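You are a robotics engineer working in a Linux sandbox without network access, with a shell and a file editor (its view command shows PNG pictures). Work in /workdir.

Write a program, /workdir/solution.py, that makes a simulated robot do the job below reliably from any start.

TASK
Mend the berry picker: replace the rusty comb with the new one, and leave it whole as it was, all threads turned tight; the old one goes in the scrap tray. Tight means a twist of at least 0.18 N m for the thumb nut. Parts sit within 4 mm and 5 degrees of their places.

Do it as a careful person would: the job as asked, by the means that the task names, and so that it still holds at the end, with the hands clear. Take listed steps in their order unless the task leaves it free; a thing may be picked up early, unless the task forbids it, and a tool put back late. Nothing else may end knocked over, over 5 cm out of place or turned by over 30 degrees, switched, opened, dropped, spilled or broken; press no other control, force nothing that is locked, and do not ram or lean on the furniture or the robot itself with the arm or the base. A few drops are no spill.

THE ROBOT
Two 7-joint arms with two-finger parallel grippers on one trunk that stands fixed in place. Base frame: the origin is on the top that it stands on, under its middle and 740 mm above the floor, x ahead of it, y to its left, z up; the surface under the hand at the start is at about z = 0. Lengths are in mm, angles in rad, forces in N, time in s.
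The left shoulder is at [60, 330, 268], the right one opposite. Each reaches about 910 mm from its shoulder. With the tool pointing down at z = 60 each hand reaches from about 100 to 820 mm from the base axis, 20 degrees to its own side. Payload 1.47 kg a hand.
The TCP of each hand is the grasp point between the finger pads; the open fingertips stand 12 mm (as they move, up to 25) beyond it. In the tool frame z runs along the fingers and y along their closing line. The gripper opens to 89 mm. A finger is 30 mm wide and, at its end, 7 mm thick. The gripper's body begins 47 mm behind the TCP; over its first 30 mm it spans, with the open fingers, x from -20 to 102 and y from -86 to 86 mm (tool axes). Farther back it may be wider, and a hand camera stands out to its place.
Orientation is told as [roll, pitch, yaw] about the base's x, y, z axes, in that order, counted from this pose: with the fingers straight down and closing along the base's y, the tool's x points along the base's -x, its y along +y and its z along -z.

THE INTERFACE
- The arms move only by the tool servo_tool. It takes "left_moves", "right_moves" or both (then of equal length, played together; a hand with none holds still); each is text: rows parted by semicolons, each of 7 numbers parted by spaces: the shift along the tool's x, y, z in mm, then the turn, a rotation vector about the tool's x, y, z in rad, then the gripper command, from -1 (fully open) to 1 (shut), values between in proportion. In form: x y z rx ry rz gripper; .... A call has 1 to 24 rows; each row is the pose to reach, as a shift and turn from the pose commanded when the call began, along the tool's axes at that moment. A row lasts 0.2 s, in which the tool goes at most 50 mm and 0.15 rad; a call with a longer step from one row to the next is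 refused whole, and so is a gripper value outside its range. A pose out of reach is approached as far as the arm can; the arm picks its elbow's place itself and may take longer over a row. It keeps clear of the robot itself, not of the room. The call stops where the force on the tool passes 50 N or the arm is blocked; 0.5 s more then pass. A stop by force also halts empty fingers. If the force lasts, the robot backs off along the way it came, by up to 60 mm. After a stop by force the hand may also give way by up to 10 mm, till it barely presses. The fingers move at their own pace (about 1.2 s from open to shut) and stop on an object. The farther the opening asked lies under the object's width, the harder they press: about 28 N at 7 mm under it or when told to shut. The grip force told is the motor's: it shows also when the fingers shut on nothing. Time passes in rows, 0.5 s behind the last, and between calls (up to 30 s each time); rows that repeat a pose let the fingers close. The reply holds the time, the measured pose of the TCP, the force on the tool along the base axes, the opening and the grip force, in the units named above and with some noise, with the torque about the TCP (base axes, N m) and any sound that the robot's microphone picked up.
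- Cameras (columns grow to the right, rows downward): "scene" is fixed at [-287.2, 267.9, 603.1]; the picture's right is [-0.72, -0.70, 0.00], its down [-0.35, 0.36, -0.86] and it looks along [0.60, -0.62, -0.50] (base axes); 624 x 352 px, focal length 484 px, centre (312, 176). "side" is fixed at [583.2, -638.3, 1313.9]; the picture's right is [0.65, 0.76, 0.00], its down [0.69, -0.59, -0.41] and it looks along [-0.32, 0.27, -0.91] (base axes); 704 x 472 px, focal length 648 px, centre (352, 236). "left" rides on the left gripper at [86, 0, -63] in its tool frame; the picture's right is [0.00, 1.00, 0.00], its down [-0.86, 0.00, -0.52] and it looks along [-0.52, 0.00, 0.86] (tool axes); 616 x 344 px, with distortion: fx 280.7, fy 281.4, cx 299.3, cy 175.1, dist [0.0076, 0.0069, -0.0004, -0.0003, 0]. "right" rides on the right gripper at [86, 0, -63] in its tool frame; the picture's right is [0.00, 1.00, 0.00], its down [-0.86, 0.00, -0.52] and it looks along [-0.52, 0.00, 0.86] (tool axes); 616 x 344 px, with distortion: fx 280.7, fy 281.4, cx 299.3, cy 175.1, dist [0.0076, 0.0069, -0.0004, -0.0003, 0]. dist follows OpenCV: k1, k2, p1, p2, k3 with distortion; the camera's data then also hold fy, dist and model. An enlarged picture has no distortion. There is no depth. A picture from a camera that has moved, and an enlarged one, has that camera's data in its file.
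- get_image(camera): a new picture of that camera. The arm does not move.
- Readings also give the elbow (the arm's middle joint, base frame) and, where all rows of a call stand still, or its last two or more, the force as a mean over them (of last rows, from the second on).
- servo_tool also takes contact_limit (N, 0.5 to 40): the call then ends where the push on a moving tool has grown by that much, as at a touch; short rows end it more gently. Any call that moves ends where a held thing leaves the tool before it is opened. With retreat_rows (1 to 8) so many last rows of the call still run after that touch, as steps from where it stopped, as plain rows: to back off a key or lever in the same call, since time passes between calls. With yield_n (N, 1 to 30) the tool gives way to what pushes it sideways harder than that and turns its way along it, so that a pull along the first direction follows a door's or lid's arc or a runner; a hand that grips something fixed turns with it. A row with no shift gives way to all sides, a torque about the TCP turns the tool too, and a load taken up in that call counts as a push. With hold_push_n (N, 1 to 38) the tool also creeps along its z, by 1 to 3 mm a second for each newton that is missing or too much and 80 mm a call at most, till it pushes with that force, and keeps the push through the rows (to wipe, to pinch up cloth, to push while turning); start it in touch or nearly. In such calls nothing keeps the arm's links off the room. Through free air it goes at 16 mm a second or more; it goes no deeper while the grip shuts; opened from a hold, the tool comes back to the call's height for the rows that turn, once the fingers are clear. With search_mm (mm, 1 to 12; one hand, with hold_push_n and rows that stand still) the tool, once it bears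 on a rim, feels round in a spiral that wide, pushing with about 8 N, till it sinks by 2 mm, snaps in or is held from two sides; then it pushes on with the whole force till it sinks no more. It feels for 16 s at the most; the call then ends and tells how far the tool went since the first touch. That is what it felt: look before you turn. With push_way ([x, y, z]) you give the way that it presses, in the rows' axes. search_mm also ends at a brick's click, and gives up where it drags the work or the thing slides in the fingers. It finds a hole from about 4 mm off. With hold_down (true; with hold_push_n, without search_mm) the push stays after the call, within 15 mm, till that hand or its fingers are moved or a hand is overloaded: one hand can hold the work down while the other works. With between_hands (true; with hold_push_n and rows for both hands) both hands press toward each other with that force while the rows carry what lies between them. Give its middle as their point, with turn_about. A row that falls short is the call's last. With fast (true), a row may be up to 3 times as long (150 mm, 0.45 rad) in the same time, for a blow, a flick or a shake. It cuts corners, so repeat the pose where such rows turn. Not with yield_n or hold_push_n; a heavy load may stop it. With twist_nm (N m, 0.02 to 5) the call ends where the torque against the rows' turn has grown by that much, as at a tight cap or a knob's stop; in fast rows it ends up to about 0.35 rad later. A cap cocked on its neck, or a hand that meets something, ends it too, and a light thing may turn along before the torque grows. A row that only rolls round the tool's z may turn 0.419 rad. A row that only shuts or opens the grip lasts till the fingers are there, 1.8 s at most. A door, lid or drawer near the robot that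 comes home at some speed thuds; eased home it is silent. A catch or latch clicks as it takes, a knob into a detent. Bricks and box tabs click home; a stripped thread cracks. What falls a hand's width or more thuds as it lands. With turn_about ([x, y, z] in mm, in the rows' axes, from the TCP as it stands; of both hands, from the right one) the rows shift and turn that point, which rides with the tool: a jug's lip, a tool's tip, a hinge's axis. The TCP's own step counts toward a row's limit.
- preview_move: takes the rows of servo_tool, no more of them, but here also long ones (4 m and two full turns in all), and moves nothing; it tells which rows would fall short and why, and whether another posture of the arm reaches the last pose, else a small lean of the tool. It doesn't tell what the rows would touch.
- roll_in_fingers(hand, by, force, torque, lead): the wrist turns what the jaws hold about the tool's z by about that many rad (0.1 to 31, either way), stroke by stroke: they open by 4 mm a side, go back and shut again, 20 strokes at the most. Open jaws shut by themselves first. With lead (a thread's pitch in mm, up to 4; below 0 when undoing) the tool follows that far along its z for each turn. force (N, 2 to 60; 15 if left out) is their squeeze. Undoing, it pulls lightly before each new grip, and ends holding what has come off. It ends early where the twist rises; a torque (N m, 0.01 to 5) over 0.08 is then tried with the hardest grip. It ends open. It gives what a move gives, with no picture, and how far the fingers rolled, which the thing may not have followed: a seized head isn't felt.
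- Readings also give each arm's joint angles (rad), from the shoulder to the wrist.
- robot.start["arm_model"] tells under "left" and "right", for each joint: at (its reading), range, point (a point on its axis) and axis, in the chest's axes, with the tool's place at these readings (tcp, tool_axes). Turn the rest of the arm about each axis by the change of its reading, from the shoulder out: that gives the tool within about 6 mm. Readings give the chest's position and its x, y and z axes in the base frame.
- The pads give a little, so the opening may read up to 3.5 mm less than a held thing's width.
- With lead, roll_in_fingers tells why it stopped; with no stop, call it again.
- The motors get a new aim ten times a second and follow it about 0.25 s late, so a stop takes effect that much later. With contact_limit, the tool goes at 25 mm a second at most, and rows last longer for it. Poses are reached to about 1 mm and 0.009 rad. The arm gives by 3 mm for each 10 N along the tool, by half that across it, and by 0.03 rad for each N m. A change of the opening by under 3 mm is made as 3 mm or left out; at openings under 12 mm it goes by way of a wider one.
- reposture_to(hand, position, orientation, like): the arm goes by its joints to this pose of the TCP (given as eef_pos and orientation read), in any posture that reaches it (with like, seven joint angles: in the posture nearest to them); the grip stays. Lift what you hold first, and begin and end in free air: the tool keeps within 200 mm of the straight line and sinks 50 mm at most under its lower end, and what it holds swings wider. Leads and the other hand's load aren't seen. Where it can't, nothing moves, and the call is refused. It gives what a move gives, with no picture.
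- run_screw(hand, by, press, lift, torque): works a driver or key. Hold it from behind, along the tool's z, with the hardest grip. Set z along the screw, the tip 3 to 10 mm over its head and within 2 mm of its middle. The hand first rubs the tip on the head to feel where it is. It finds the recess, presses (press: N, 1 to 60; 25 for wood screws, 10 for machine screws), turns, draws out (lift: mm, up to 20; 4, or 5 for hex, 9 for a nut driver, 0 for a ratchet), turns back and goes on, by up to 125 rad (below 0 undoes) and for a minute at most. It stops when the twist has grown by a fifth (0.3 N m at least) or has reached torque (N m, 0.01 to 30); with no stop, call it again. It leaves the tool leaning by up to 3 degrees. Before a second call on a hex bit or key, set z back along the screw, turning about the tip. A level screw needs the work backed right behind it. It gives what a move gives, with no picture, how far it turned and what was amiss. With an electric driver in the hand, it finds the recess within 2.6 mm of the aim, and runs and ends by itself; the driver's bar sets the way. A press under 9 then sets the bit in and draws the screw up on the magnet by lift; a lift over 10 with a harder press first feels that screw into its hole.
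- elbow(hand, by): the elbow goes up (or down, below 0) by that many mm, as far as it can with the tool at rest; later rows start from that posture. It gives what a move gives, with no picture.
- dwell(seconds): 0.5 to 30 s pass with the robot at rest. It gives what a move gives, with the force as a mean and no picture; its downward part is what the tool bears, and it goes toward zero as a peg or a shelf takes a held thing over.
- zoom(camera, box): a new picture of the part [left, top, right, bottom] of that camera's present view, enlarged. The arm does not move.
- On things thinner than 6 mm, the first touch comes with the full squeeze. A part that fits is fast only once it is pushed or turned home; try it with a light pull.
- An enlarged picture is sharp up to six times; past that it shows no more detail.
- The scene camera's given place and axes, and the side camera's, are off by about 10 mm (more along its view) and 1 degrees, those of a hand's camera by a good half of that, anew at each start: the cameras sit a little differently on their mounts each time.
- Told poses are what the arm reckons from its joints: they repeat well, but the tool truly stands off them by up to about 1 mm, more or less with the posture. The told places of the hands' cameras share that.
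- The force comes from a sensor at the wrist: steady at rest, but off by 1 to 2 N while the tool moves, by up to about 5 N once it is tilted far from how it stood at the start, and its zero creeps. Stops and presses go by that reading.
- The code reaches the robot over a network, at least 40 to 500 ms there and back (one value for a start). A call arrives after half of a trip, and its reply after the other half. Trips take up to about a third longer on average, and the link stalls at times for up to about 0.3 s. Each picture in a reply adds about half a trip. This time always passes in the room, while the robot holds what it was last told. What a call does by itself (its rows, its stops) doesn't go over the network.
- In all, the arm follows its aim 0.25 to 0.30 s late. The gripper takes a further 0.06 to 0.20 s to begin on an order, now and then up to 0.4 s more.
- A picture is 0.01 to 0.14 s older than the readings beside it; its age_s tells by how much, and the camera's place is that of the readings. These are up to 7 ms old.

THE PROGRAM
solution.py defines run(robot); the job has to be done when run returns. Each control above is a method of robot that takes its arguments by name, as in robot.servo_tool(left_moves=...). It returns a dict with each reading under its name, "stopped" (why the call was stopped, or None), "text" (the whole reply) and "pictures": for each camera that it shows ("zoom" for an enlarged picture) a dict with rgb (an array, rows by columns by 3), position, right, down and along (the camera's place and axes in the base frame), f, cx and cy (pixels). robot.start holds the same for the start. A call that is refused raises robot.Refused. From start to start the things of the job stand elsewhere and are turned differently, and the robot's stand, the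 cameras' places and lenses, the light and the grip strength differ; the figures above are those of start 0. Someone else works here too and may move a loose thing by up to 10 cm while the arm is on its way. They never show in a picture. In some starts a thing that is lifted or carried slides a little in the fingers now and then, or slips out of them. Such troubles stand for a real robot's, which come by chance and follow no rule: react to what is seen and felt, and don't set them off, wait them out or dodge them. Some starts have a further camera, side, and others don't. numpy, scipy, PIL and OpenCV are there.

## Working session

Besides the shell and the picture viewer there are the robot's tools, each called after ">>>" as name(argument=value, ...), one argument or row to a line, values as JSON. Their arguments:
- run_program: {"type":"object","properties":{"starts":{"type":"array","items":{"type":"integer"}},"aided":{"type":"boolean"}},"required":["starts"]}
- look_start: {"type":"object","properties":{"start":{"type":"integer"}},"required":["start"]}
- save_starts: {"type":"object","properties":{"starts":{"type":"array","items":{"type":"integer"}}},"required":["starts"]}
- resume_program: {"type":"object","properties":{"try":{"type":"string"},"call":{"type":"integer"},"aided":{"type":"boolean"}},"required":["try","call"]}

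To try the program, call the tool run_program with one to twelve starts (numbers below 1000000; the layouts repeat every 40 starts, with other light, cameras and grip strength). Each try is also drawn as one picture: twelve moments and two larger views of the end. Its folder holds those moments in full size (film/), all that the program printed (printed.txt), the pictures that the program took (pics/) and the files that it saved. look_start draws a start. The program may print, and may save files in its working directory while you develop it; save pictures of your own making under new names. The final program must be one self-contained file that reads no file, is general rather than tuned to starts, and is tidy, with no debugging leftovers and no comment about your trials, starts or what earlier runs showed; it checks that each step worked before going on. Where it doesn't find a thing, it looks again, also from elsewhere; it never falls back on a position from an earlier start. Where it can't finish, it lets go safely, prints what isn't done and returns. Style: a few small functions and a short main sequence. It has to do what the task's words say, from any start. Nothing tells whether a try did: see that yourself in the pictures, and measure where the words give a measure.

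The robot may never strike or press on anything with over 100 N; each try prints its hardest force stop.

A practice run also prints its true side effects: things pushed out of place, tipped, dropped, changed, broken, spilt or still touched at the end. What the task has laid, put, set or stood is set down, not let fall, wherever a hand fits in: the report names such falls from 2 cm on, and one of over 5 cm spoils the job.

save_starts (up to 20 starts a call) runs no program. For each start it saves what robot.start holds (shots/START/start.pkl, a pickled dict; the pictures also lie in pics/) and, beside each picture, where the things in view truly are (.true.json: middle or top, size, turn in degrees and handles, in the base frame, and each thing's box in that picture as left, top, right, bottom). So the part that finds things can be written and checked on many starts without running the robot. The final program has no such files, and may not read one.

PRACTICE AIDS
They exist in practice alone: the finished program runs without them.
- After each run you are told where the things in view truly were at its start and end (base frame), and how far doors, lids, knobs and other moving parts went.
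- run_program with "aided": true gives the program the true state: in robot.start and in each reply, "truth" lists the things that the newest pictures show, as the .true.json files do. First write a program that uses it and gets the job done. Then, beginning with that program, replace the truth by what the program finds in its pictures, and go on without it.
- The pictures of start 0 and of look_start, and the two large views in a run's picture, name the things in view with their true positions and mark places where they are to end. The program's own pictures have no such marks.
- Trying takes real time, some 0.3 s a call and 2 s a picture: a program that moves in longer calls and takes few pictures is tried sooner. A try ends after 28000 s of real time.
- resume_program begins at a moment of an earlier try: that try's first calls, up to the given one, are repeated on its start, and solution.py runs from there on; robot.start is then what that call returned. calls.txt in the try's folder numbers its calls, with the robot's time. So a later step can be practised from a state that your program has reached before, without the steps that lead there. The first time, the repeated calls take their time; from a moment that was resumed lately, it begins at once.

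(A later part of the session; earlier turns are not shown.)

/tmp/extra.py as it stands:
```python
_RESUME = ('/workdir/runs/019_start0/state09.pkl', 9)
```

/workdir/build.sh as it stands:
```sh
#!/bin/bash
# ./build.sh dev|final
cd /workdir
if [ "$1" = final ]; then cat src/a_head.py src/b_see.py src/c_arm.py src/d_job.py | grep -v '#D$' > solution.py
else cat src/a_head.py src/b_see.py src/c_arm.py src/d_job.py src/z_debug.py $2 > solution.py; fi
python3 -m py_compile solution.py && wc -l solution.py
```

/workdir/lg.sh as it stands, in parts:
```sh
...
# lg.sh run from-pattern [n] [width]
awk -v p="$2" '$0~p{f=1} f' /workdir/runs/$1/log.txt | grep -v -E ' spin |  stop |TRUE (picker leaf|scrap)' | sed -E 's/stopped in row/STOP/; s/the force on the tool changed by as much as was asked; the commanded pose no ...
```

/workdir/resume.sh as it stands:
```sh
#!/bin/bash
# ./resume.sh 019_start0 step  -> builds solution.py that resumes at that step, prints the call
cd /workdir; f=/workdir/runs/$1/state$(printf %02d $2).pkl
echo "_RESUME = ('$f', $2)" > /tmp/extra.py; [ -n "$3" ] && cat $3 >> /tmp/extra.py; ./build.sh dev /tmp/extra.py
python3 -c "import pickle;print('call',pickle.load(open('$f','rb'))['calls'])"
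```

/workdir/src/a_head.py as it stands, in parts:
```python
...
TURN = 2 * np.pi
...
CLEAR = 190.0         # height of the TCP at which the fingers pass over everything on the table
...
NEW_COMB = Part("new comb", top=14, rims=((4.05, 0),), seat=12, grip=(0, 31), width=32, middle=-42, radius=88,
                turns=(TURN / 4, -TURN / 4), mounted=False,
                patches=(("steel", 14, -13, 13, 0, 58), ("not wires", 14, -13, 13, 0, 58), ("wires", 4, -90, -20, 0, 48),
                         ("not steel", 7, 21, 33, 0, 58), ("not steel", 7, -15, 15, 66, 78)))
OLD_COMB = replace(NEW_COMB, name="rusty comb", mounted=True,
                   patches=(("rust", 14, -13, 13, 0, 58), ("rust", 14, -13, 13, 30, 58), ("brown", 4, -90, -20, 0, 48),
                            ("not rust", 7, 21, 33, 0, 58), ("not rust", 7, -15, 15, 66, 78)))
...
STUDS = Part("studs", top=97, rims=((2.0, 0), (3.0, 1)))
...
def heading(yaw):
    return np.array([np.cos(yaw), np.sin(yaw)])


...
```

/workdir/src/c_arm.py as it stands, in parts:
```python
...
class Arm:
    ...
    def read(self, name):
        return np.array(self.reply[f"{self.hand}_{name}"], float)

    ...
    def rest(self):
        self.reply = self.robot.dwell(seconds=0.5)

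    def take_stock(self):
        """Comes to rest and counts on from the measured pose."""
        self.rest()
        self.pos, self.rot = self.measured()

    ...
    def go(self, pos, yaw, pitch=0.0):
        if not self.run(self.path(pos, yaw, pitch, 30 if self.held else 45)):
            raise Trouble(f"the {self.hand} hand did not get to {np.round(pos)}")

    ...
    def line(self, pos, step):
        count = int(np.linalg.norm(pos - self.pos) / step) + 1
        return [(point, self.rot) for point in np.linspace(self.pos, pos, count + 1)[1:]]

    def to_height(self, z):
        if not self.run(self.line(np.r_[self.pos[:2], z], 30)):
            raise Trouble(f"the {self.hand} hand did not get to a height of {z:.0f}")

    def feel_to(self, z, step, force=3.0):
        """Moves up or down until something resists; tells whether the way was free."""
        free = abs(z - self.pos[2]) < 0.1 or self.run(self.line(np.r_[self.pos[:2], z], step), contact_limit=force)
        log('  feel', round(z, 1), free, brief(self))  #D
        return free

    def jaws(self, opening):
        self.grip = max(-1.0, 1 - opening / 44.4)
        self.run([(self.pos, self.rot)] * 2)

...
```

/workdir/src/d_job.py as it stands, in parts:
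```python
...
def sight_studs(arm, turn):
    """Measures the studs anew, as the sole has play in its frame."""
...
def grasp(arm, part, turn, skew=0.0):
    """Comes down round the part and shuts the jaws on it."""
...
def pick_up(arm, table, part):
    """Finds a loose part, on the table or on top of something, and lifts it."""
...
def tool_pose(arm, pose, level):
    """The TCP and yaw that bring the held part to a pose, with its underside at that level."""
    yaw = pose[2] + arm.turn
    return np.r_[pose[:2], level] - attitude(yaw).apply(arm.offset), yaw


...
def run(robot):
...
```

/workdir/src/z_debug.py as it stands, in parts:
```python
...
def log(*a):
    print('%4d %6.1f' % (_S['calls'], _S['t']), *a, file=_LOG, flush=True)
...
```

View /workdir/runs/022_start49/film.png

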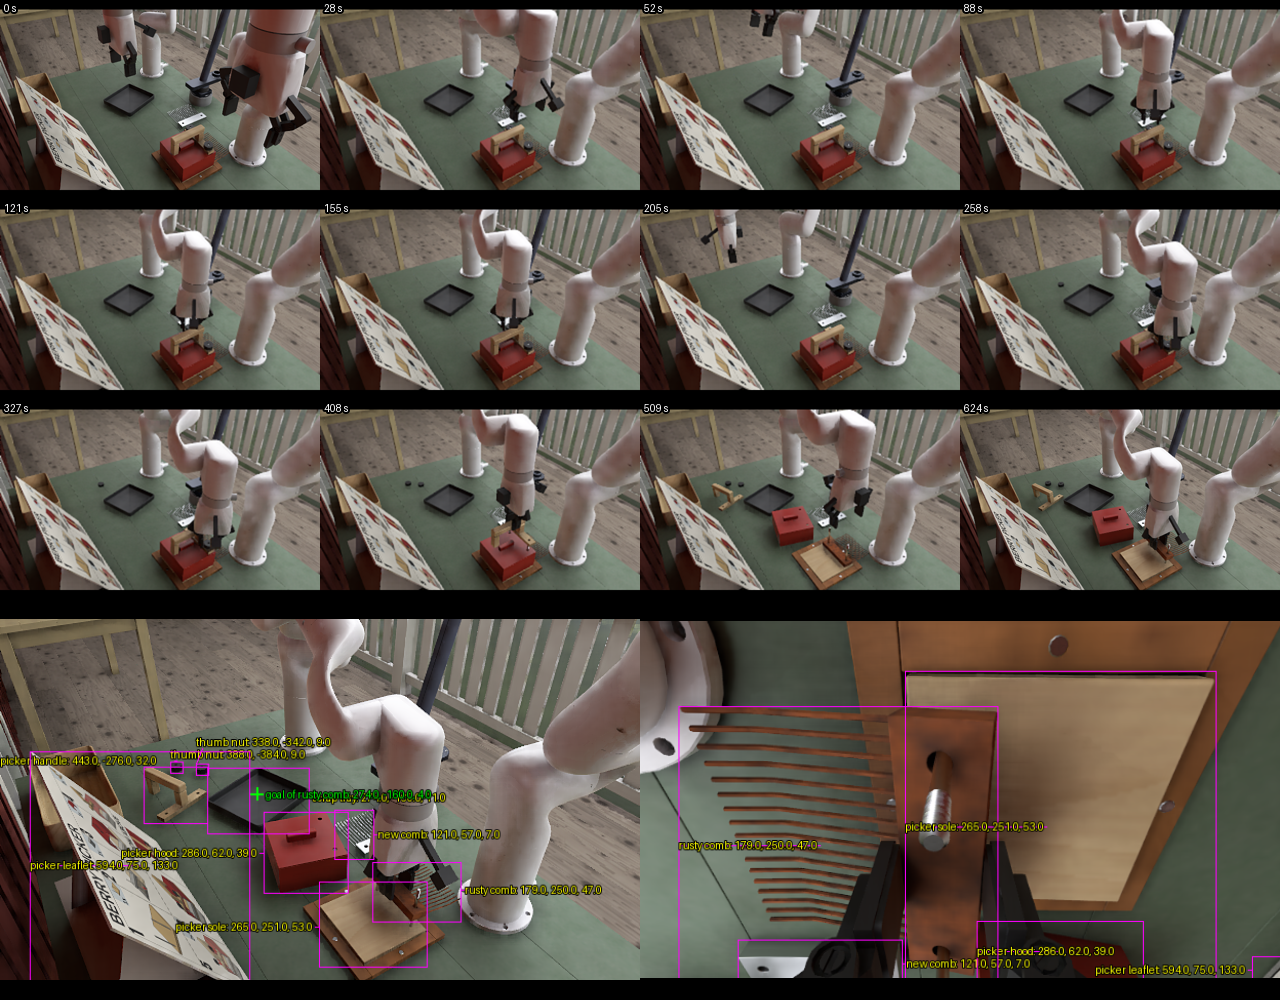

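```bash
cd /workdir && awk '/== 5 scrap/{f=1} f' runs/022_start49/log.txt | sed -E 's/stopped in row/STOP/; s/the force on the tool changed by as much as was asked; the commanded pose now lies.*//; s/, / /g; s/ +/ /g' | cut -c1-230 | head -70
```

```text
 226 484.7 == 5 scrap
 230 488.7 on studs rusty comb [(0.95 [1.77 0.96 -0.01]) (0.75 [-22.23 3.96 2.87])]
 235 500.7 lookout tray [(0.98 [276.0 -162.0 0.39])]
 236 500.7 way rusty comb 1.57 0
 240 510.3 holes studs 0.43 [[0.49 0.21] [0.38 0.21]] [[-0.12 0.12] [-0.12 0.62]] 92.5
 244 515.6 exact [-0.9 -0.51 0.1 ] [-0.002 0.004 0.001]
 246 517.5 exact [ 0.5 -0.11 -0.2 ] [-0.002 0.004 0.001]
 248 519.5 exact [-0.1 0.49 -0.1 ] [ 0.002 -0.009 0.001]
 249 522.5 feel 43.0 True [220.1 248.8 42.8] [-0.009 0.0 1.585] F[-0.5 0.5 0.5] T[-0.08 -0.08 0.01] w46.9 g0.0 
 250 524.0 TRUE rusty comb (179.0 249.0 18.0) -89.0 3
 250 524.0 grasp rusty comb [219.8 248.7 42.7] [-0.007 0.0 1.585] F[-1.2 0.6 0.6] T[-0.11 -0.07 0.01] w32.0 g28.0 
 251 526.2 TRUE rusty comb (180.0 249.0 41.0) -90.0 8
 251 526.2 TRUE picker sole (266.0 250.0 49.0) -90.0 0
 251 526.2 stop right [219.9 248.7 70.4] [-0.017 0.002 1.585] F[-1.6 0.9 -0.6] T[-0.12 -0.18 -0.02] w32.6 g27.6 STOP 8 (right hand): 
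 252 527.3 feel 130.0 False [220.0 248.3 70.0] [-0.011 -0.003 1.585] F[-1.2 0.7 -0.8] T[-0.11 -0.19 -0.02] w32.6 g27.8 
 253 528.8 TRUE rusty comb (180.0 249.0 46.0) -90.0 11
 253 528.8 stop right [219.5 248.7 77.8] [-0.012 0.0 1.583] F[-0.9 0.0 -0.8] T[-0.13 -0.01 0.0] w32.6 g27.8 STOP 5 (right hand): 
 254 529.9 feel 130.0 False [219.7 248.6 77.7] [-0.009 -0.002 1.583] F[-0.8 1.2 -2.2] T[-0.16 -0.28 -0.01] w32.6 g28.2 
 255 531.1 TRUE rusty comb (179.0 248.0 46.0) -90.0 11
 255 531.1 TRUE picker sole (265.0 249.0 50.0) -90.0 1
 255 531.1 stop right [219.0 247.7 78.4] [-0.012 -0.002 1.583] F[-1.8 0.7 -2.5] T[-0.14 -0.04 0.06] w32.6 g27.9 STOP 3 (right hand): 
 256 532.2 TRUE picker sole (265.0 250.0 50.0) -90.0 1
 256 532.2 feel 130.0 False [219.2 248.7 78.2] [-0.009 -0.002 1.583] F[-2.3 0.0 -2.6] T[-0.1 -0.09 0.01] w32.6 g28.3 
 257 533.5 TRUE rusty comb (179.0 249.0 47.0) -90.0 13
 257 533.5 TRUE picker sole (264.0 250.0 53.0) -90.0 2
 257 533.5 stop right [218.0 248.9 81.3] [-0.009 -0.004 1.581] F[-4.0 1.9 -2.1] T[-0.14 -0.12 -0.02] w32.6 g28.4 STOP 3 (right hand): 
 258 534.5 TRUE rusty comb (179.0 249.0 48.0) -90.0 13
 258 534.5 TRUE picker sole (265.0 250.0 53.0) -90.0 2
 258 534.5 feel 130.0 False [218.4 248.9 81.8] [-0.005 -0.003 1.581] F[-4.5 0.0 -1.8] T[-0.12 -0.01 -0.06] w32.6 g28.3 
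 258 534.5 TROUBLE the rusty comb did not come off the studs [218.4 248.9 81.8] [-0.005 -0.003 1.581] F[-4.5 0.0 -1.8] T[-0.12 -0.01 -0.06] w32.6 g28.3 
 260 535.9 TRUE rusty comb (179.0 251.0 16.0) -90.0 6
 260 535.9 stop right [267.4 180.5 91.6] [-0.004 -0.002 1.648] F[-1.3 0.7 0.0] T[-0.1 -0.19 -0.01] w0.0 g16.9 STOP 4 (right hand): the held thing left the tool; the commanded pose is now the measured one
 261 537.0 TROUBLE the right hand did not get to [ 309. -148. 139.] [267.5 180.1 91.1] [-0.004 0.0 1.648] F[-1.2 0.4 0.6] T[-0.06 -0.17 0.0] w0.0 g17.6 
 267 549.9 on studs rusty comb [(0.95 [1.9 3.59 -0.01]) (0.73 [-19.1 -2.41 3.52]) (0.73 [-19.1 6.59 2.74])]
 269 549.9 way rusty comb -1.57 0
 273 558.3 holes studs 0.41 [[0.35 0.21] [0.48 0.2]] [[-0.38 -0.38] [1.38 0.25]] 92.62
 277 563.0 exact [-0.6 0.25 0.8 ] [0. 0. 0.001]
 279 565.0 exact [ 0.7 0.35 -0.2 ] [0. 0. 0.001]
 281 566.9 exact [-0.5 0.05 -0.5 ] [0. 0. 0.001]
 282 569.9 feel 43.0 True [220.5 248.2 44.0] [0.0 0.0 -1.576] F[-1.3 0.2 0.9] T[-0.03 -0.2 -0.01] w47.3 g0.1 
 283 571.6 TRUE rusty comb (179.0 251.0 17.0) -91.0 5
 283 571.6 grasp rusty comb [220.2 248.0 43.8] [0.0 0.0 -1.576] F[-1.7 0.4 0.7] T[-0.07 -0.18 0.0] w32.3 g27.7 
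 284 573.8 TRUE rusty comb (179.0 251.0 40.0) -91.0 8
 284 573.8 TRUE picker sole (265.0 250.0 49.0) -91.0 0
 284 573.8 stop right [219.5 248.6 69.3] [0.007 -0.001 -1.576] F[-2.1 0.3 -0.5] T[-0.12 -0.15 0.04] w32.6 g27.5 STOP 8 (right hand): 
 285 574.9 feel 130.0 False [219.6 247.9 68.9] [-0.002 0.004 -1.574] F[-2.8 0.5 -1.0] T[-0.1 -0.15 0.06] w32.6 g27.5 
 286 576.3 TRUE rusty comb (179.0 250.0 45.0) -91.0 11
 286 576.3 stop right [219.2 247.9 76.8] [-0.002 -0.002 -1.573] F[-3.2 0.1 -1.7] T[-0.14 -0.01 0.12] w32.6 g27.8 STOP 4 (right hand): 
 287 577.4 feel 130.0 False [219.1 248.0 76.7] [-0.002 -0.002 -1.573] F[-3.7 -0.2 -1.3] T[-0.12 0.0 0.11] w32.6 g27.5 
 288 578.6 TRUE rusty comb (179.0 250.0 46.0) -90.0 11
 288 578.6 TRUE picker sole (265.0 250.0 50.0) -90.0 0
 288 578.6 stop right [219.5 247.6 78.0] [-0.007 -0.003 -1.569] F[-3.3 0.2 -2.5] T[-0.11 0.07 0.14] w32.6 g27.9 STOP 3 (right hand): 
 289 579.7 TRUE rusty comb (179.0 250.0 46.0) -91.0 11
 289 579.7 feel 130.0 False [219.4 247.8 77.7] [-0.009 0.002 -1.573] F[-3.9 -0.9 -2.4] T[-0.13 0.01 0.17] w32.6 g27.8 
 290 580.9 TRUE picker sole (265.0 250.0 51.0) -91.0 1
 290 580.9 stop right [218.8 247.7 79.1] [-0.009 0.004 -1.573] F[-4.6 0.3 -2.8] T[-0.16 -0.05 0.15] w32.6 g28.4 STOP 3 (right hand): 
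 291 582.0 feel 130.0 False [218.8 247.8 79.0] [-0.009 0.002 -1.573] F[-4.8 -0.2 -2.4] T[-0.16 -0.02 0.16] w32.6 g27.9 
 291 582.0 TROUBLE the rusty comb did not come off the studs [218.8 247.8 79.0] [-0.009 0.002 -1.573] F[-4.8 -0.2 -2.4] T[-0.16 -0.02 0.16] w32.6 g27.9 
 293 583.4 TRUE rusty comb (179.0 251.0 16.0) -91.0 6
 293 583.4 stop right [263.5 184.7 90.3] [0.01 0.002 -1.511] F[-1.5 0.6 0.1] T[-0.1 -0.19 0.0] w0.0 g22.9 STOP 3 (right hand): the held thing left the tool; the commanded pose is now the measured one
 294 584.5 TROUBLE the right hand did not get to [ 309. -148. 139.] [263.9 184.7 90.3] [0.01 0.002 -1.511] F[-1.2 0.7 0.1] T[-0.1 -0.18 0.0] w0.0 g22.6 
 299 592.1 on studs rusty comb [(0.95 [1.4 3.65 0.01]) (0.75 [-19.6 -2.35 3.54]) (0.74 [-19.6 6.65 2.75])]
 301 592.1 way rusty comb -1.57 0
 305 600.5 holes studs 0.42 [[0.36 0.18] [0.49 0.27]] [[-0.62 -0.25] [-1.0 0.5]] 92.75
 309 605.2 exact [-0.89 -0.08 -0.1 ] [-0. -0.005 -0.001]
 311 607.2 exact [0.81 0.22 0.1 ] [-0.002 0.007 -0.001]
 313 609.1 exact [-0.49 -0.18 -0.2 ] [-0. -0.003 -0.001]
 314 612.1 feel 43.0 True [219.3 248.8 43.5] [0.005 0.0 -1.574] F[-1.0 0.7 0.5] T[-0.1 -0.14 0.01] w46.9 g0.0 
 315 613.8 grasp rusty comb [219.4 248.8 43.6] [0.005 0.0 -1.574] F[-1.1 0.5 0.8] T[-0.08 -0.17 0.01] w32.3 g27.5 
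 316 615.9 TRUE rusty comb (179.0 251.0 40.0) -91.0 9
```

```bash
cd /workdir && for s in 42 48 58 65 74 54 43 45; do echo "=== $s"; awk '/grasp rusty/{f=1} f' runs/022_start$s/log.txt | sed -E 's/stopped in row/STOP/; s/the force on the tool changed by as much as was asked; the commanded pose now lies.*//; s/, / /g; s/ +/ /g' | cut -c1-190 | head -9; grep -B3 -m1 'grasp rusty' runs/022_start$s/log.txt | grep TRUE; done
```

```text
=== 42
 394 805.9 grasp rusty comb [169.4 -100.4 43.1] [0.0 0.002 -1.569] F[-0.5 -0.1 -0.1] T[0.02 -0.06 0.02] w32.0 g27.8 
 395 810.4 TRUE rusty comb (128.0 -100.0 105.0) -90.0 2
 395 810.4 feel 130.0 True [170.0 -100.4 130.1] [-0.004 -0.004 -1.571] F[0.0 -0.5 -2.2] T[0.07 -0.02 0.01] w32.0 g28.1 
 396 811.5 TRUE rusty comb (128.0 -101.0 114.0) -90.0 2
 397 812.9 TRUE rusty comb (128.0 -100.0 114.0) -90.0 2
 400 814.2 holes rusty comb 0.75 [[0.76 0.29] [0.74 0.24]] [[-0.38 0.0] [-0.25 0.88]] 92.87
 400 814.2 in hand rusty comb [[1.23 -0.35 -0.75] [1.22 -0.22 -0.75]] [169.5 -100.9 139.1] [-0.004 -0.004 -1.569] F[-0.3 -0.5 -1.6] T[0.07 -0.06 0.01] w32.0 g27.8 
 402 820.0 TRUE rusty comb (260.0 -523.0 111.0) -67.0 3
 403 821.3 TRUE rusty comb (260.0 -523.0 112.0) -67.0 3
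 394  805.9      TRUE rusty comb (128.0, -100.0, 18.0) -90.0 2
=== 48
 267 561.5 grasp rusty comb [170.6 -102.3 42.8] [0.005 0.0 -1.555] F[-0.6 -0.2 1.4] T[0.02 -0.15 0.0] w32.1 g28.3 
 268 565.8 TRUE rusty comb (130.0 -101.0 107.0) -89.0 0
 268 565.8 feel 130.0 True [170.6 -102.1 130.2] [0.004 0.0 -1.555] F[-0.5 0.5 -1.0] T[-0.05 -0.11 0.02] w32.1 g28.2 
 269 566.6 TRUE rusty comb (129.0 -101.0 115.0) -89.0 0
 273 568.9 holes rusty comb 0.73 [[0.74 0.29] [0.72 0.29]] [[0.38 0.38] [0.25 0.5]] 92.13
 273 568.9 in hand rusty comb [[0.37 0.38 0.0] [0.5 0.26 0.0]] [170.4 -101.9 138.9] [0.004 0.0 -1.555] F[-0.6 0.4 -1.0] T[-0.01 -0.13 0.01] w32.1 g28.2 
 275 574.3 TRUE rusty comb (90.0 -513.0 115.0) -120.0 0
 279 576.6 holes rusty comb 0.74 [[0.75 0.21] [0.73 0.24]] [[0.25 0.5] [0.25 0.25]] 91.78
 279 576.6 in hand rusty comb [[0.14 -0.01 0.25] [0.22 0.12 0.25]] [125.2 -533.4 139.2] [0.005 0.0 -2.091] F[-0.7 0.6 -1.0] T[-0.06 -0.13 0.01] w32.1 g27.5 
 267  561.5      TRUE rusty comb (130.0, -102.0, 19.0) -89.0 0
=== 58
 253 533.2 grasp rusty comb [170.8 -100.5 43.3] [0.0 -0.002 -1.567] F[0.1 -0.5 0.5] T[0.06 -0.01 -0.01] w32.4 g28.0 
 254 537.5 TRUE rusty comb (130.0 -102.0 104.0) -90.0 3
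 254 537.5 feel 130.0 True [170.6 -101.3 130.0] [-0.002 -0.003 -1.567] F[0.0 -0.5 -1.7] T[0.06 -0.03 0.0] w32.4 g28.0 
 255 538.4 TRUE rusty comb (130.0 -101.0 114.0) -90.0 3
 256 539.5 TRUE rusty comb (130.0 -102.0 113.0) -90.0 3
 259 540.6 holes rusty comb 0.74 [[0.75 0.2] [0.73 0.24]] [[-0.25 0.38] [0.0 -0.25]] 91.37
 259 540.6 in hand rusty comb [[-0.5 -0.28 0.5] [-0.51 -0.03 0.5]] [170.8 -100.9 138.9] [0.0 -0.003 -1.566] F[0.1 -0.3 -1.6] T[0.04 -0.02 -0.01] w32.4 g27.9 
 261 545.1 TRUE rusty comb (213.0 -512.0 114.0) -67.0 3
 265 547.3 holes rusty comb 0.74 [[0.74 0.2] [0.74 0.22]] [[-0.25 0.75] [0.0 -0.25]] 90.98
 253  533.2      TRUE rusty comb (129.0, -101.0, 18.0) -90.0 3
=== 65
 253 523.4 grasp rusty comb [170.7 -102.0 43.1] [0.0 0.002 -1.567] F[-0.2 -0.3 0.5] T[0.04 0.01 0.02] w31.9 g28.7 
 254 527.6 TRUE rusty comb (129.0 -101.0 106.0) -90.0 2
 254 527.6 feel 130.0 True [170.7 -101.5 130.7] [0.002 0.002 -1.567] F[-0.1 -0.4 -1.6] T[0.05 -0.05 0.01] w31.9 g27.6 
 255 528.5 TRUE rusty comb (129.0 -100.0 114.0) -90.0 2
 259 530.6 holes rusty comb 0.75 [[0.76 0.21] [0.74 0.26]] [[-0.75 1.0] [-0.25 0.62]] 91.62
 259 530.6 in hand rusty comb [[0.56 -0.75 0.25] [0.48 -0.25 0.25]] [170.6 -101.2 139.2] [0.002 0.002 -1.567] F[0.0 -0.4 -1.5] T[0.06 -0.03 0.01] w31.9 g27.6 
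 261 534.9 TRUE rusty comb (219.0 -503.0 115.0) -67.0 2
 262 536.0 TRUE rusty comb (220.0 -502.0 115.0) -67.0 2
 265 537.0 holes rusty comb 0.76 [[0.76 0.26] [0.76 0.25]] [[0.12 -0.38] [-0.12 0.12]] 92.56
 253  523.4      TRUE rusty comb (129.0, -101.0, 18.0) -90.0 2
=== 74
 271 526.5 grasp rusty comb [170.8 -100.3 42.7] [-0.002 -0.005 -1.574] F[1.0 -0.2 0.5] T[0.01 0.14 0.0] w32.4 g28.1 
 272 530.7 TRUE rusty comb (130.0 -101.0 105.0) -90.0 3
 272 530.7 feel 130.0 True [170.9 -100.0 129.6] [-0.002 -0.004 -1.573] F[0.6 0.1 -1.8] T[0.0 0.1 0.01] w32.4 g28.4 
 273 531.5 TRUE rusty comb (130.0 -102.0 113.0) -90.0 3
 277 533.6 holes rusty comb 0.70 [[0.71 0.3] [0.68 0.24]] [[-0.12 -1.62] [-0.75 -0.88]] 92.75
 277 533.6 in hand rusty comb [[-0.38 -0.14 -0.75] [-0.48 -0.76 -0.75]] [170.7 -100.6 138.1] [-0.002 -0.004 -1.573] F[0.7 -0.1 -1.6] T[0.03 0.1 0.01] w32.4 g28.0 
 279 538.0 TRUE rusty comb (156.0 -497.0 112.0) -75.0 3
 280 539.0 TRUE rusty comb (157.0 -497.0 113.0) -75.0 3
 283 540.1 holes rusty comb 0.73 [[0.75 0.2] [0.72 0.25]] [[0.12 0.62] [0.38 -0.5]] 90.85
 271  526.5      TRUE rusty comb (129.0, -101.0, 18.0) -90.0 3
=== 54
 253 524.2 grasp rusty comb [171.4 -101.4 43.4] [0.002 0.0 -1.569] F[-0.2 0.0 0.6] T[-0.01 0.03 -0.01] w31.8 g27.8 
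 254 528.4 TRUE rusty comb (130.0 -101.0 106.0) -90.0 0
 254 528.4 feel 130.0 True [171.5 -101.4 130.1] [0.0 0.0 -1.569] F[0.5 0.4 -1.2] T[-0.06 0.04 -0.01] w31.8 g27.4 
 255 529.2 TRUE rusty comb (130.0 -101.0 115.0) -90.0 0
 256 530.3 TRUE rusty comb (130.0 -102.0 115.0) -90.0 0
 259 531.4 holes rusty comb 0.72 [[0.73 0.21] [0.7 0.23]] [[0.62 1.62] [0.75 0.62]] 91.0
 259 531.4 in hand rusty comb [[0.07 0.67 1.0] [0.09 0.79 1.0]] [171.0 -101.9 139.0] [0.002 0.0 -1.569] F[0.6 0.3 -1.3] T[-0.05 0.05 -0.02] w31.8 g27.3 
 261 535.5 TRUE rusty comb (296.0 -441.0 31.0) -74.0 25
 261 535.5 TRUE scrap tray (235.0 -523.0 11.0) -71.0 0
 253  524.2      TRUE rusty comb (130.0, -101.0, 19.0) -90.0 0
=== 43
 234 599.7 grasp rusty comb [220.4 250.2 43.4] [0.0 0.003 -1.565] F[-0.4 -0.6 0.8] T[0.06 -0.03 0.02] w32.1 g27.8 
 235 602.2 TRUE rusty comb (180.0 249.0 41.0) -91.0 8
 235 602.2 TRUE picker sole (266.0 250.0 49.0) -90.0 0
 235 602.2 stop right [220.6 249.9 70.6] [0.009 0.002 -1.564] F[-1.0 -0.8 -1.5] T[0.1 -0.08 0.03] w32.3 g27.7 STOP 8 (right hand): 
 236 603.7 TRUE rusty comb (180.0 249.0 40.0) -91.0 8
 236 603.7 feel 130.0 False [220.5 250.0 69.8] [0.009 0.0 -1.564] F[-1.1 -0.6 -0.9] T[0.09 -0.13 0.03] w32.3 g27.8 
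 237 605.5 TRUE rusty comb (179.0 249.0 46.0) -91.0 11
 237 605.5 stop right [220.1 250.3 78.2] [0.005 -0.002 -1.562] F[-1.6 0.8 0.4] T[0.02 -0.02 0.15] w32.8 g27.9 STOP 5 (right hand): 
 238 607.0 TRUE rusty comb (179.0 249.0 45.0) -91.0 11
 234  599.7      TRUE rusty comb (179.0, 250.0, 19.0) -90.0 1
=== 45
 234 508.6 grasp rusty comb [219.0 250.0 43.1] [0.002 -0.002 -1.564] F[0.2 0.3 0.8] T[-0.04 0.07 0.02] w32.3 g27.9 
 235 510.8 TRUE rusty comb (178.0 250.0 42.0) -90.0 8
 235 510.8 stop right [219.0 249.9 70.8] [0.014 -0.004 -1.566] F[1.2 0.7 -1.1] T[-0.05 0.0 0.0] w32.7 g28.0 STOP 8 (right hand): 
 236 511.9 TRUE rusty comb (178.0 250.0 41.0) -90.0 8
 236 511.9 feel 130.0 False [218.9 249.8 69.4] [0.005 0.0 -1.564] F[0.4 0.4 -1.3] T[-0.03 0.01 0.01] w32.7 g28.0 
 237 513.4 TRUE rusty comb (179.0 249.0 45.0) -90.0 12
 237 513.4 TRUE picker sole (265.0 250.0 50.0) -90.0 1
 237 513.4 stop right [219.1 249.5 77.3] [0.007 0.0 -1.567] F[0.4 0.2 -2.2] T[0.02 0.08 0.01] w32.7 g27.9 STOP 5 (right hand): 
 238 514.5 TRUE rusty comb (179.0 249.0 45.0) -90.0 11
 234  508.6      TRUE rusty comb (178.0, 250.0, 17.0) -90.0 3
```

```bash
cd /workdir && python3 -c "
import pickle,json
d=pickle.load(open('shots/1/start.pkl','rb'))
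print(d.keys()); print(json.dumps(d['arm_model']['left'])[:1500])
"; cat shots/1/pics/000_scene.true.json | head -c 2500; cat tab.py
```

```text
dict_keys(['stopped', 'text', 'time_s', 'left_eef_pos', 'left_orientation', 'left_force', 'left_ft_torque', 'left_width', 'left_finger_force', 'left_joint angles', 'left_elbow', 'right_eef_pos', 'right_orientation', 'right_force', 'right_ft_torque', 'right_width', 'right_finger_force', 'right_joint angles', 'right_elbow', 'chest position', 'chest axes', 'pictures', 'arm_model'])
{"at": [-0.70302, -0.29461, 0.20804, 2.13087, 0.06231, 1.30027, 2.62148], "range": [[-3.05433, 3.05433], [-2.02458, 2.05949], [-3.05433, 3.05433], [-0.05236, 3.15905], [-3.05433, 3.05433], [-1.65806, 3.10669], [-3.05433, 3.05433]], "point": [[60.0, 330.0, 0.0], [60.0, 330.0, 0.0], [-4.9, 275.0, 280.4], [39.6, 298.5, 295.3], [346.3, 468.7, 278.2], [346.3, 468.7, 278.2], [412.2, 506.5, 181.1]], "axis": [[0.0, 0.0, -1.0], [-0.6465, 0.7629, 0.0], [0.2215, 0.1877, -0.9569], [-0.4818, 0.8742, 0.0599], [-0.836, -0.4791, 0.2677], [-0.4972, 0.8676, 0.0], [0.0004, 0.0002, 1.0]], "slides": [false, false, false, false, false, false, false], "tcp": [412.1, 506.4, 31.3], "tool_axes": [[-1.0, -0.0002, 0.0004], [-0.0002, 1.0, -0.0002], [-0.0004, -0.0002, -1.0]]}
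{"time_s": 0.0, "things": [{"name": "new comb", "centre": [181.0, 65.0, 7.0], "size": [120.0, 115.0, 14.0], "yaw": -9.0, "tilt": 0, "foot_top_z": [-1.0, 14.0], "box": [334, 211, 394, 258]}, {"name": "picker hood", "centre": [265.0, 250.0, 51.0], "size": [130.0, 126.0, 78.0], "yaw": -90.0, "tilt": 0, "foot_top_z": [12.0, 90.0], "box": [253, 239, 342, 318]}, {"name": "picker handle", "centre": [267.0, 250.0, 106.0], "size": [124.0, 118.0, 64.0], "yaw": -90.0, "tilt": 0, "foot_top_z": [74.0, 138.0], "box": [262, 223, 338, 289]}, {"name": "thumb nut", "centre": [220.0, 296.0, 92.0], "size": [29.0, 29.0, 17.0], "yaw": -90.0, "tilt": 0, "foot_top_z": [84.0, 101.0], "box": [310, 263, 328, 282]}, {"name": "thumb nut", "centre": [220.0, 204.0, 92.0], "size": [29.0, 29.0, 17.0], "yaw": -90.0, "tilt": 0, "foot_top_z": [84.0, 101.0], "box": [324, 229, 338, 245]}, {"name": "rusty comb", "centre": [178.0, 250.0, 19.0], "size": [120.0, 115.0, 14.0], "yaw": -90.0, "tilt": 0, "foot_top_z": [12.0, 26.0], "box": [327, 262, 383, 321]}, {"name": "scrap tray", "top": [188.0, -144.0, 4.0], "size": [150.0, 160.0], "yaw": -87.0}, {"name": "berry punnet", "centre": [620.0, 550.0, 35.0], "size": [280.0, 140.0, 70.0], "yaw": -90.0, "tilt": 0, "foot_top_z": [0.0, 70.0], "box": [0, 289, 106, 352]}, {"name": "picker leaflet", "centre": [576.0, 172.0, 133.0], "size": [420.0, 193.0, 265.0], "yaw": -92.0, "tilt": 0, "foot_top_z": [0.0, 265.0], "box": [26, 81, 245, 326]}, {"name": "picker sole", "centre": [265.0, 250.0, 49.0], "size": [130.0, 126.0, 97.0], "yaw": -90.0, "tilt": 0, "foot_top_z": [0.0, 97.0], "box": [255, 267, 341, 320]}, {"name": "scrap tray", "centre": [188.0, -144.0, 11.0], "size": [160.0, 170.0, 22.0], "yaw": -87.0, "tilt": 0, "foot_top_z": [0.0, 22.0], "box": [332, 156, 369, 199]}]}import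 json,glob,pickle
def truth(s):
    th={}
    for f in sorted(glob.glob(f'shots/{s}/pics/*.true.json')):
        for t in json.load(open(f))['things']:
            if 'centre' in t:
                th[(t['name'],tuple(t['centre']))]=t
    return list(th.values())
if __name__=='__main__':
  for s in range(40):
    T=truth(s)
    d=pickle.load(open(f'shots/{s}/start.pkl','rb'))
    def g(n): return ' '.join('(%d,%d,%d|%d)'%(*t['centre'],t['yaw']) for t in T if t['name']==n)
    print(s,'sole',g('picker sole'),'new',g('new comb'),'tray',g('scrap tray'),'leaf',g('picker leaflet'),'nuts',g('thumb nut'),'pun',g('berry punnet'))
    print('     L',d['left_eef_pos'],'R',d['right_eef_pos'],list(d['pictures']),d['chest position'], set(t['name'] for t in T)-{'picker sole','new comb','scrap tray','picker leaflet','thumb nut','berry punnet','rusty comb','picker hood','picker handle'}, [t['size'] for t in T if t['name'] in('picker sole','new comb')])
```

```bash
cd /workdir && python3 -c "
from PIL import Image
a=Image.open('runs/022_start49/film/11_624s.png'); print(a.size)
b=Image.open('runs/022_start49/film/10_509s.png')
w,h=a.size
box=(int(w*.45),int(h*.5),int(w*.95),h)
W=Image.new('RGB',(1300,int(650*(box[3]-box[1])/(box[2]-box[0]))))
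for i,im in enumerate((b,a)): W.paste(im.crop(box).resize((650,W.size[1]),Image.LANCZOS),(650*i,0))
W.save('/tmp/a.png')
"; ls runs/022_start49/pics | tail -8; grep -n 'rusty' runs/019_start1/log.txt | head -20 | cut -c1-200
```

```text
(640, 400)
314_zoom.json
314_zoom.png
341_right.json
341_right.png
347_zoom.json
347_zoom.png
348_zoom.json
348_zoom.png
7:   1    1.6      TRUE rusty comb (178.0, 250.0, 19.0) -90.0 0
35:  55   77.3      TRUE rusty comb (179.0, 250.0, 19.0) -90.0 0
38:  56   85.4      TRUE rusty comb (179.0, 249.0, 19.0) -90.0 0
53:  61  129.0      TRUE rusty comb (178.0, 249.0, 19.0) -90.0 0
107: 103  283.0      TRUE rusty comb (178.0, 249.0, 19.0) -89.0 0
161: 173  397.3      TRUE rusty comb (178.0, 249.0, 17.0) -90.0 4
177: 199  430.1   way rusty comb -1.57 0
183: 213  451.3      TRUE rusty comb (179.0, 249.0, 18.0) -90.0 2
184: 213  451.3   grasp rusty comb [219.6, 249.0, 43.2] [-0.007, 0.006, -1.564] F[-0.7, 0.0, 0.0] T[0.04, -0.01, 0.04] w31.9 g28.1 
185: 214  452.2      TRUE rusty comb (179.0, 249.0, 21.0) -90.0 2
186: 215  454.0      TRUE rusty comb (179.0, 249.0, 36.0) -90.0 3
202:<run_path>.Trouble: the rusty comb sticks on the studs
```

View /tmp/a.png

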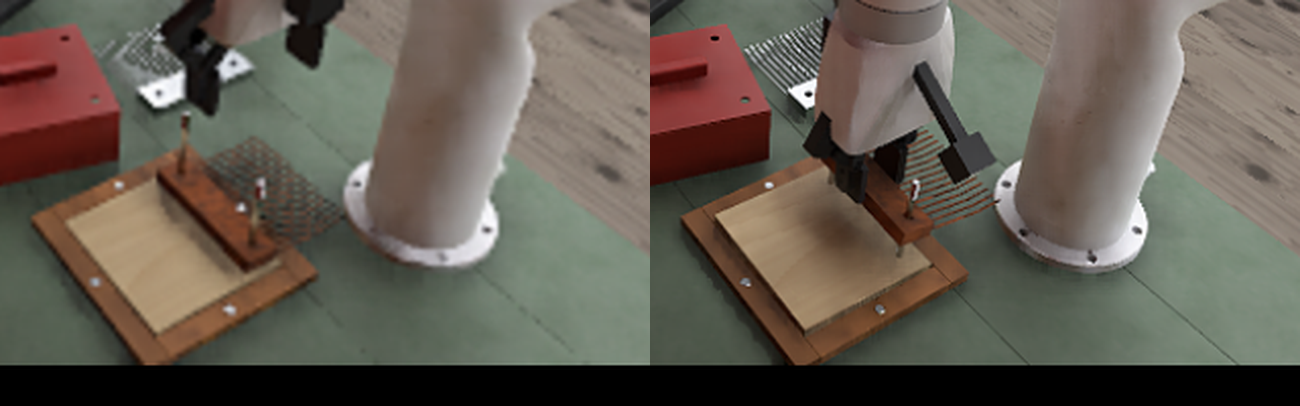

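```bash
cd /workdir && cat > /tmp/x1.py <<'EOF'
def scrap(arm, other, table):
    part = OLD_COMB
    for dx, dy, dyaw in ((0,0,0),(2.5,0,0),(2.5,-2.5,0),(2.5,-2.5,-0.03)):
        part.pose, part.level = STUDS.pose, part.seat
        arm.jaws(60)
        sight_studs(arm, -TURN/4); part.pose = STUDS.pose
        grasp(arm, part, -TURN/4)
        arm.take_stock()
        base, yaw = arm.pos.copy(), arm.yaw
        arm.go(base+[0,0,4], yaw); arm.rest(); F0, T0 = arm.read('force'), arm.read('ft_torque')
        arm.go(base+[dx,dy,6], yaw+dyaw)
        log('EXP', dx, dy, dyaw)
        for k in range(30):
            arm.run([(arm.pos+[0,0,2.5], arm.rot)]*3)
            F, T = arm.read('force')-F0, arm.read('ft_torque')-T0
            log('EXP', (arm.read('eef_pos')-base).round(1), F.round(1), T.round(2), arm.read('width'))
            if F[2] < -5: break
        arm.feel_to(base[2]+1, 4, 6)
        arm.held=None; arm.jaws(45); arm.to_height(CLEAR)
    raise SystemError('done')
EOF
./resume.sh 022_start49 5 /tmp/x1.py
```

```text
1002 solution.py
call 226
```

>>> resume_program(
  try="022_start49",
  call=226,
  aided=true,
)

```text
start 49: the program ran to its end; ended at 643 s after 125 calls; force stops 0; side effects: none; picture: runs/023_start49/film.png
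truly, at the start (base frame, mm): new comb middle [121.0, 57.0, 7.0], turned -1.0 degrees; picker hood middle [265.0, 250.0, 51.0], turned -90.0 degrees; picker handle middle [267.0, 250.0, 106.0], turned -90.0 degrees; thumb nut middle [220.0, 296.0, 92.0], turned -90.0 degrees; thumb nut middle [220.0, 204.0, 92.0], turned -90.0 degrees; rusty comb middle [178.0, 250.0, 19.0], turned -90.0 degrees; scrap tray top [274.0, -160.0, 4.0], turned -68.0 degrees; picker leaflet middle [594.0, 75.0, 133.0], turned -86.0 degrees; picker sole middle [265.0, 250.0, 49.0], turned -90.0 degrees; scrap tray middle [274.0, -160.0, 11.0], turned -68.0 degrees
truly, at the end (base frame, mm): new comb middle [121.0, 57.0, 7.0], turned -1.0 degrees; picker hood middle [286.0, 62.0, 39.0], turned -105.0 degrees; picker handle middle [443.0, -276.0, 32.0], turned -157.0 degrees; thumb nut middle [388.0, -384.0, 9.0], turned -97.0 degrees; thumb nut middle [338.0, -342.0, 9.0], turned -139.0 degrees; rusty comb middle [180.0, 248.0, 16.0], turned -90.0 degrees; scrap tray top [274.0, -160.0, 4.0], turned -68.0 degrees; picker sole middle [266.0, 249.0, 49.0], turned -90.0 degrees; picker leaflet middle [594.0, 75.0, 133.0], turned -86.0 degrees; scrap tray middle [274.0, -160.0, 11.0], turned -68.0 degrees
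Traceback (most recent call last):
  File "solution.py", line 978, in run
    _run(_Spy(robot))
    ~~~~^^^^^^^^^^^^^
  File "solution.py", line 905, in run
    scrap(arm, other, table)
    ~~~~~^^^^^^^^^^^^^^^^^^^
  File "solution.py", line 1002, in scrap
    raise SystemError('done')
SystemError: done
```

```bash
cd /workdir; grep -E 'EXP|TRUE (rusty|picker sole)' runs/023_start49/log.txt | sed -E 's/ +/ /g' | cut -d' ' -f4- | cut -c1-100 | head -150
```

```text
TRUE rusty comb (178.0, 249.0, 17.0) -90.0 4
TRUE picker sole (265.0, 250.0, 49.0) -89.0 0
TRUE rusty comb (179.0, 249.0, 18.0) -89.0 3
TRUE rusty comb (179.0, 249.0, 21.0) -89.0 4
TRUE rusty comb (179.0, 249.0, 23.0) -89.0 4
EXP 0 0 0
TRUE rusty comb (179.0, 249.0, 26.0) -89.0 4
EXP [-0.2 -0.2 8.6] [-0.1 0.4 0.1] [-0.05 -0.01 0. ] 32.3
TRUE rusty comb (179.0, 249.0, 28.0) -89.0 4
EXP [-0.2 -0.4 11. ] [-0.3 0. 0.1] [ 0. -0.05 -0.01] 32.3
TRUE rusty comb (179.0, 249.0, 31.0) -89.0 4
EXP [-0.4 -0.5 13.3] [-0.2 0.6 0.1] [-0.08 -0.03 -0.01] 32.3
TRUE rusty comb (179.0, 249.0, 33.0) -89.0 4
EXP [-0.2 -0.3 15.7] [-0.4 0. -0.2] [ 0. -0.05 -0.01] 32.3
TRUE rusty comb (179.0, 249.0, 35.0) -89.0 4
EXP [-0.4 -0.4 18.2] [-0.1 0.3 -0.1] [-0.04 -0.01 -0.01] 32.3
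TRUE rusty comb (179.0, 248.0, 38.0) -89.0 4
EXP [-0.5 -0.4 20.2] [ 0. 0. -0.6] [-0.06 -0.05 0. ] 32.3
TRUE rusty comb (179.0, 248.0, 39.0) -89.0 4
EXP [-0.7 -0.5 22.1] [-1.3 0.7 -3.6] [-0.15 -0.38 -0.06] 32.3
TRUE rusty comb (179.0, 248.0, 40.0) -89.0 6
EXP [-0.8 -0.3 24.6] [-1.9 1. -4.9] [-0.22 -0.48 -0.01] 32.3
TRUE rusty comb (179.0, 249.0, 42.0) -89.0 7
EXP [-0.7 -0.1 26.9] [-2.8 1.6 -5.6] [-0.25 -0.51 -0.02] 32.3
TRUE rusty comb (180.0, 249.0, 18.0) -89.0 6
TRUE picker sole (266.0, 250.0, 49.0) -90.0 0
TRUE rusty comb (180.0, 249.0, 16.0) -90.0 6
TRUE rusty comb (180.0, 249.0, 17.0) -90.0 5
TRUE rusty comb (180.0, 249.0, 20.0) -90.0 5
TRUE rusty comb (180.0, 249.0, 21.0) -90.0 5
EXP 2.5 0 0
TRUE rusty comb (180.0, 250.0, 24.0) -90.0 5
TRUE picker sole (267.0, 250.0, 50.0) -90.0 2
EXP [ 0.8 -0.2 7.5] [-2.4 0.4 -0.7] [ 0.01 0.12 -0.1 ] 32.3
TRUE rusty comb (181.0, 249.0, 26.0) -90.0 5
TRUE picker sole (268.0, 250.0, 51.0) -90.0 2
EXP [ 0.9 -0.1 9.6] [-2.5 -0.1 -0.7] [-0.01 0.14 -0.12] 32.3
TRUE rusty comb (181.0, 250.0, 30.0) -90.0 5
TRUE picker sole (267.0, 250.0, 51.0) -90.0 2
EXP [ 1.1 0. 12.9] [-2.9 0.2 -0.5] [-0.01 0.12 -0.14] 32.3
TRUE rusty comb (181.0, 250.0, 32.0) -90.0 5
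TRUE picker sole (268.0, 250.0, 52.0) -90.0 3
EXP [ 1.4 0.2 15.2] [-2.9 0.3 -0.7] [-0.01 0.1 -0.13] 32.3
TRUE rusty comb (181.0, 250.0, 34.0) -90.0 5
TRUE picker sole (268.0, 250.0, 51.0) -90.0 3
EXP [ 1.3 0.4 17.1] [-2.2 0. -1.1] [-0.01 0.13 -0.12] 32.3
TRUE rusty comb (181.0, 250.0, 37.0) -90.0 5
EXP [ 1.5 0.1 19.8] [-3.1 -0.5 -0.3] [-0.03 0.06 -0.11] 32.3
TRUE rusty comb (182.0, 249.0, 39.0) -90.0 5
TRUE picker sole (269.0, 250.0, 53.0) -90.0 4
EXP [ 1.8 -0.3 22.3] [-2.4 1.1 -1.8] [ 0.02 -0.01 -0.12] 32.3
TRUE rusty comb (182.0, 249.0, 40.0) -90.0 5
EXP [ 1.8 0. 23.2] [-2.9 0.8 -2.9] [-0.05 -0.08 -0.12] 32.3
TRUE rusty comb (182.0, 249.0, 40.0) -90.0 6
TRUE rusty comb (182.0, 249.0, 41.0) -90.0 6
EXP [ 2. -0.9 24.2] [-2. 2. -5.4] [-0.17 -0.26 -0.13] 32.3
TRUE rusty comb (180.0, 250.0, 22.0) -90.0 5
TRUE rusty comb (180.0, 250.0, 16.0) -90.0 6
TRUE rusty comb (180.0, 249.0, 20.0) -90.0 6
TRUE rusty comb (180.0, 250.0, 20.0) -90.0 6
EXP 2.5 -2.5 0
TRUE rusty comb (180.0, 248.0, 24.0) -90.0 5
TRUE picker sole (267.0, 249.0, 50.0) -90.0 1
EXP [ 0.2 -1.6 7.8] [-2.4 1.2 -1. ] [0.03 0.04 0.01] 32.6
TRUE rusty comb (181.0, 248.0, 27.0) -90.0 5
TRUE picker sole (267.0, 249.0, 51.0) -90.0 2
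EXP [ 0.7 -1.6 10.2] [-3.1 0.2 -1. ] [ 0.02 0.04 -0.01] 32.6
TRUE rusty comb (181.0, 248.0, 29.0) -90.0 5
TRUE picker sole (268.0, 249.0, 52.0) -90.0 3
EXP [ 0.9 -1.6 12.5] [-2.8 0.1 -1. ] [ 0.01 0.07 -0.01] 32.6
TRUE rusty comb (181.0, 248.0, 31.0) -90.0 6
EXP [ 0.9 -1.7 14.8] [-2.1 1.1 -0.8] [0.05 0.05 0.01] 32.6
TRUE rusty comb (182.0, 248.0, 34.0) -90.0 5
TRUE picker sole (269.0, 249.0, 53.0) -90.0 4
EXP [ 1.4 -1.9 18. ] [-2.3 1.3 -1.7] [0.07 0.07 0.04] 32.6
TRUE rusty comb (182.0, 248.0, 37.0) -90.0 5
TRUE picker sole (270.0, 249.0, 54.0) -90.0 5
EXP [ 1.8 -2.1 19.7] [-1.5 1.8 -2.5] [0.15 0.2 0.07] 32.3
TRUE rusty comb (182.0, 248.0, 38.0) -90.0 5
TRUE picker sole (270.0, 249.0, 56.0) -90.0 5
EXP [ 2.1 -2.1 21.3] [-0.6 0.7 -3.3] [0.19 0.1 0.05] 32.3
TRUE rusty comb (182.0, 248.0, 40.0) -90.0 5
TRUE picker sole (270.0, 249.0, 58.0) -90.0 5
EXP [ 1.8 -2.1 22.9] [-0.6 2.5 -6.2] [ 0.05 -0.21 0.02] 32.3
TRUE rusty comb (180.0, 248.0, 18.0) -90.0 5
TRUE picker sole (266.0, 249.0, 49.0) -90.0 0
TRUE rusty comb (180.0, 248.0, 16.0) -90.0 6
TRUE rusty comb (179.0, 248.0, 20.0) -90.0 6
TRUE rusty comb (180.0, 248.0, 20.0) -90.0 6
TRUE rusty comb (180.0, 249.0, 23.0) -91.0 5
TRUE picker sole (266.0, 249.0, 50.0) -90.0 1
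EXP 2.5 -2.5 -0.03
TRUE rusty comb (180.0, 249.0, 25.0) -91.0 5
EXP [ 0.5 -0.8 8. ] [-1.9 3. -1.5] [0.09 0.09 0.51] 32.6
TRUE rusty comb (180.0, 248.0, 28.0) -91.0 5
EXP [ 0.7 -0.7 10.9] [-0.6 3.8 -1.7] [0.15 0.04 0.56] 32.6
TRUE rusty comb (181.0, 249.0, 30.0) -90.0 5
TRUE picker sole (269.0, 249.0, 54.0) -90.0 4
EXP [ 1.4 -0.6 13.3] [-0.1 3.9 -1.9] [0.17 0.06 0.59] 32.6
TRUE rusty comb (181.0, 249.0, 32.0) -90.0 5
TRUE picker sole (269.0, 249.0, 55.0) -90.0 5
EXP [ 1.4 -0.7 15.7] [-0.1 4.4 -2.8] [0.17 0.1 0.57] 32.6
TRUE rusty comb (181.0, 249.0, 35.0) -91.0 4
TRUE picker sole (270.0, 249.0, 56.0) -90.0 6
EXP [ 2. -0.5 17.7] [-0.1 4.2 -2.9] [0.24 0.16 0.51] 32.6
TRUE rusty comb (181.0, 249.0, 37.0) -90.0 4
TRUE picker sole (270.0, 249.0, 57.0) -90.0 6
EXP [ 1.9 -0.9 19.6] [ 1.1 5.1 -4.2] [0.27 0.14 0.54] 32.3
TRUE rusty comb (181.0, 249.0, 38.0) -90.0 4
TRUE picker sole (270.0, 249.0, 58.0) -90.0 7
EXP [ 1.4 -1. 20.2] [-0.1 6.4 -6.4] [ 0.19 -0.11 0.47] 32.3
TRUE rusty comb (180.0, 249.0, 20.0) -91.0 4
```

```bash
cd /workdir && cat > /tmp/x1.py <<'EOF'
def scrap(arm, other, table):
    pick_up(arm, table, NEW_COMB)
    B = np.array([60, 330.])
    for th in (-90, -60):
        th = np.radians(th)
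        def at(r, z): return tool_pose(arm, np.r_[B + (r + 113) * heading(th), th + 0.487], z)
        arm.go(*at(100, 108))
        for r in (90, 80, 75, 70, 66, 62):
          try:
            arm.go(*at(100, 108)); 
            free = arm.run(arm.line(at(r, 108)[0], 2), contact_limit=1.5)
            log('EXP in at 108', round(np.degrees(th)), r, free, np.linalg.norm(arm.pos[:2] - B).round(1) - 113, arm.read('force'), arm.reply['stopped'])
            if free:
                free = arm.feel_to(at(r, 4)[0][2], 3, 2)
                log('EXP down', r, free, round(arm.pos[2] - arm.offset[2], 1), arm.read('force'), arm.read('ft_torque'))
                arm.to_height(arm.pos[2] + 2)
            arm.go(*at(100, arm.pos[2] - arm.offset[2]))
            arm.go(*at(100, 4))
            free = arm.run(arm.line(at(r, 4)[0], 2), contact_limit=1.5)
            log('EXP in at 4', r, free, np.linalg.norm(arm.pos[:2] - B).round(1) - 113, arm.read('force'), arm.reply['stopped'])
            free = arm.feel_to(at(r, 108)[0][2], 3, 2)
            log('EXP up', r, free, round(arm.pos[2] - arm.offset[2], 1), arm.read('force'), arm.read('ft_torque'))
            arm.go(*at(100, arm.pos[2] - arm.offset[2] - 2))
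          except Trouble as t:
            log('EXP', t)
    raise SystemError('done')
EOF
./resume.sh 022_start49 5 /tmp/x1.py
```

```text
1008 solution.py
call 226
```

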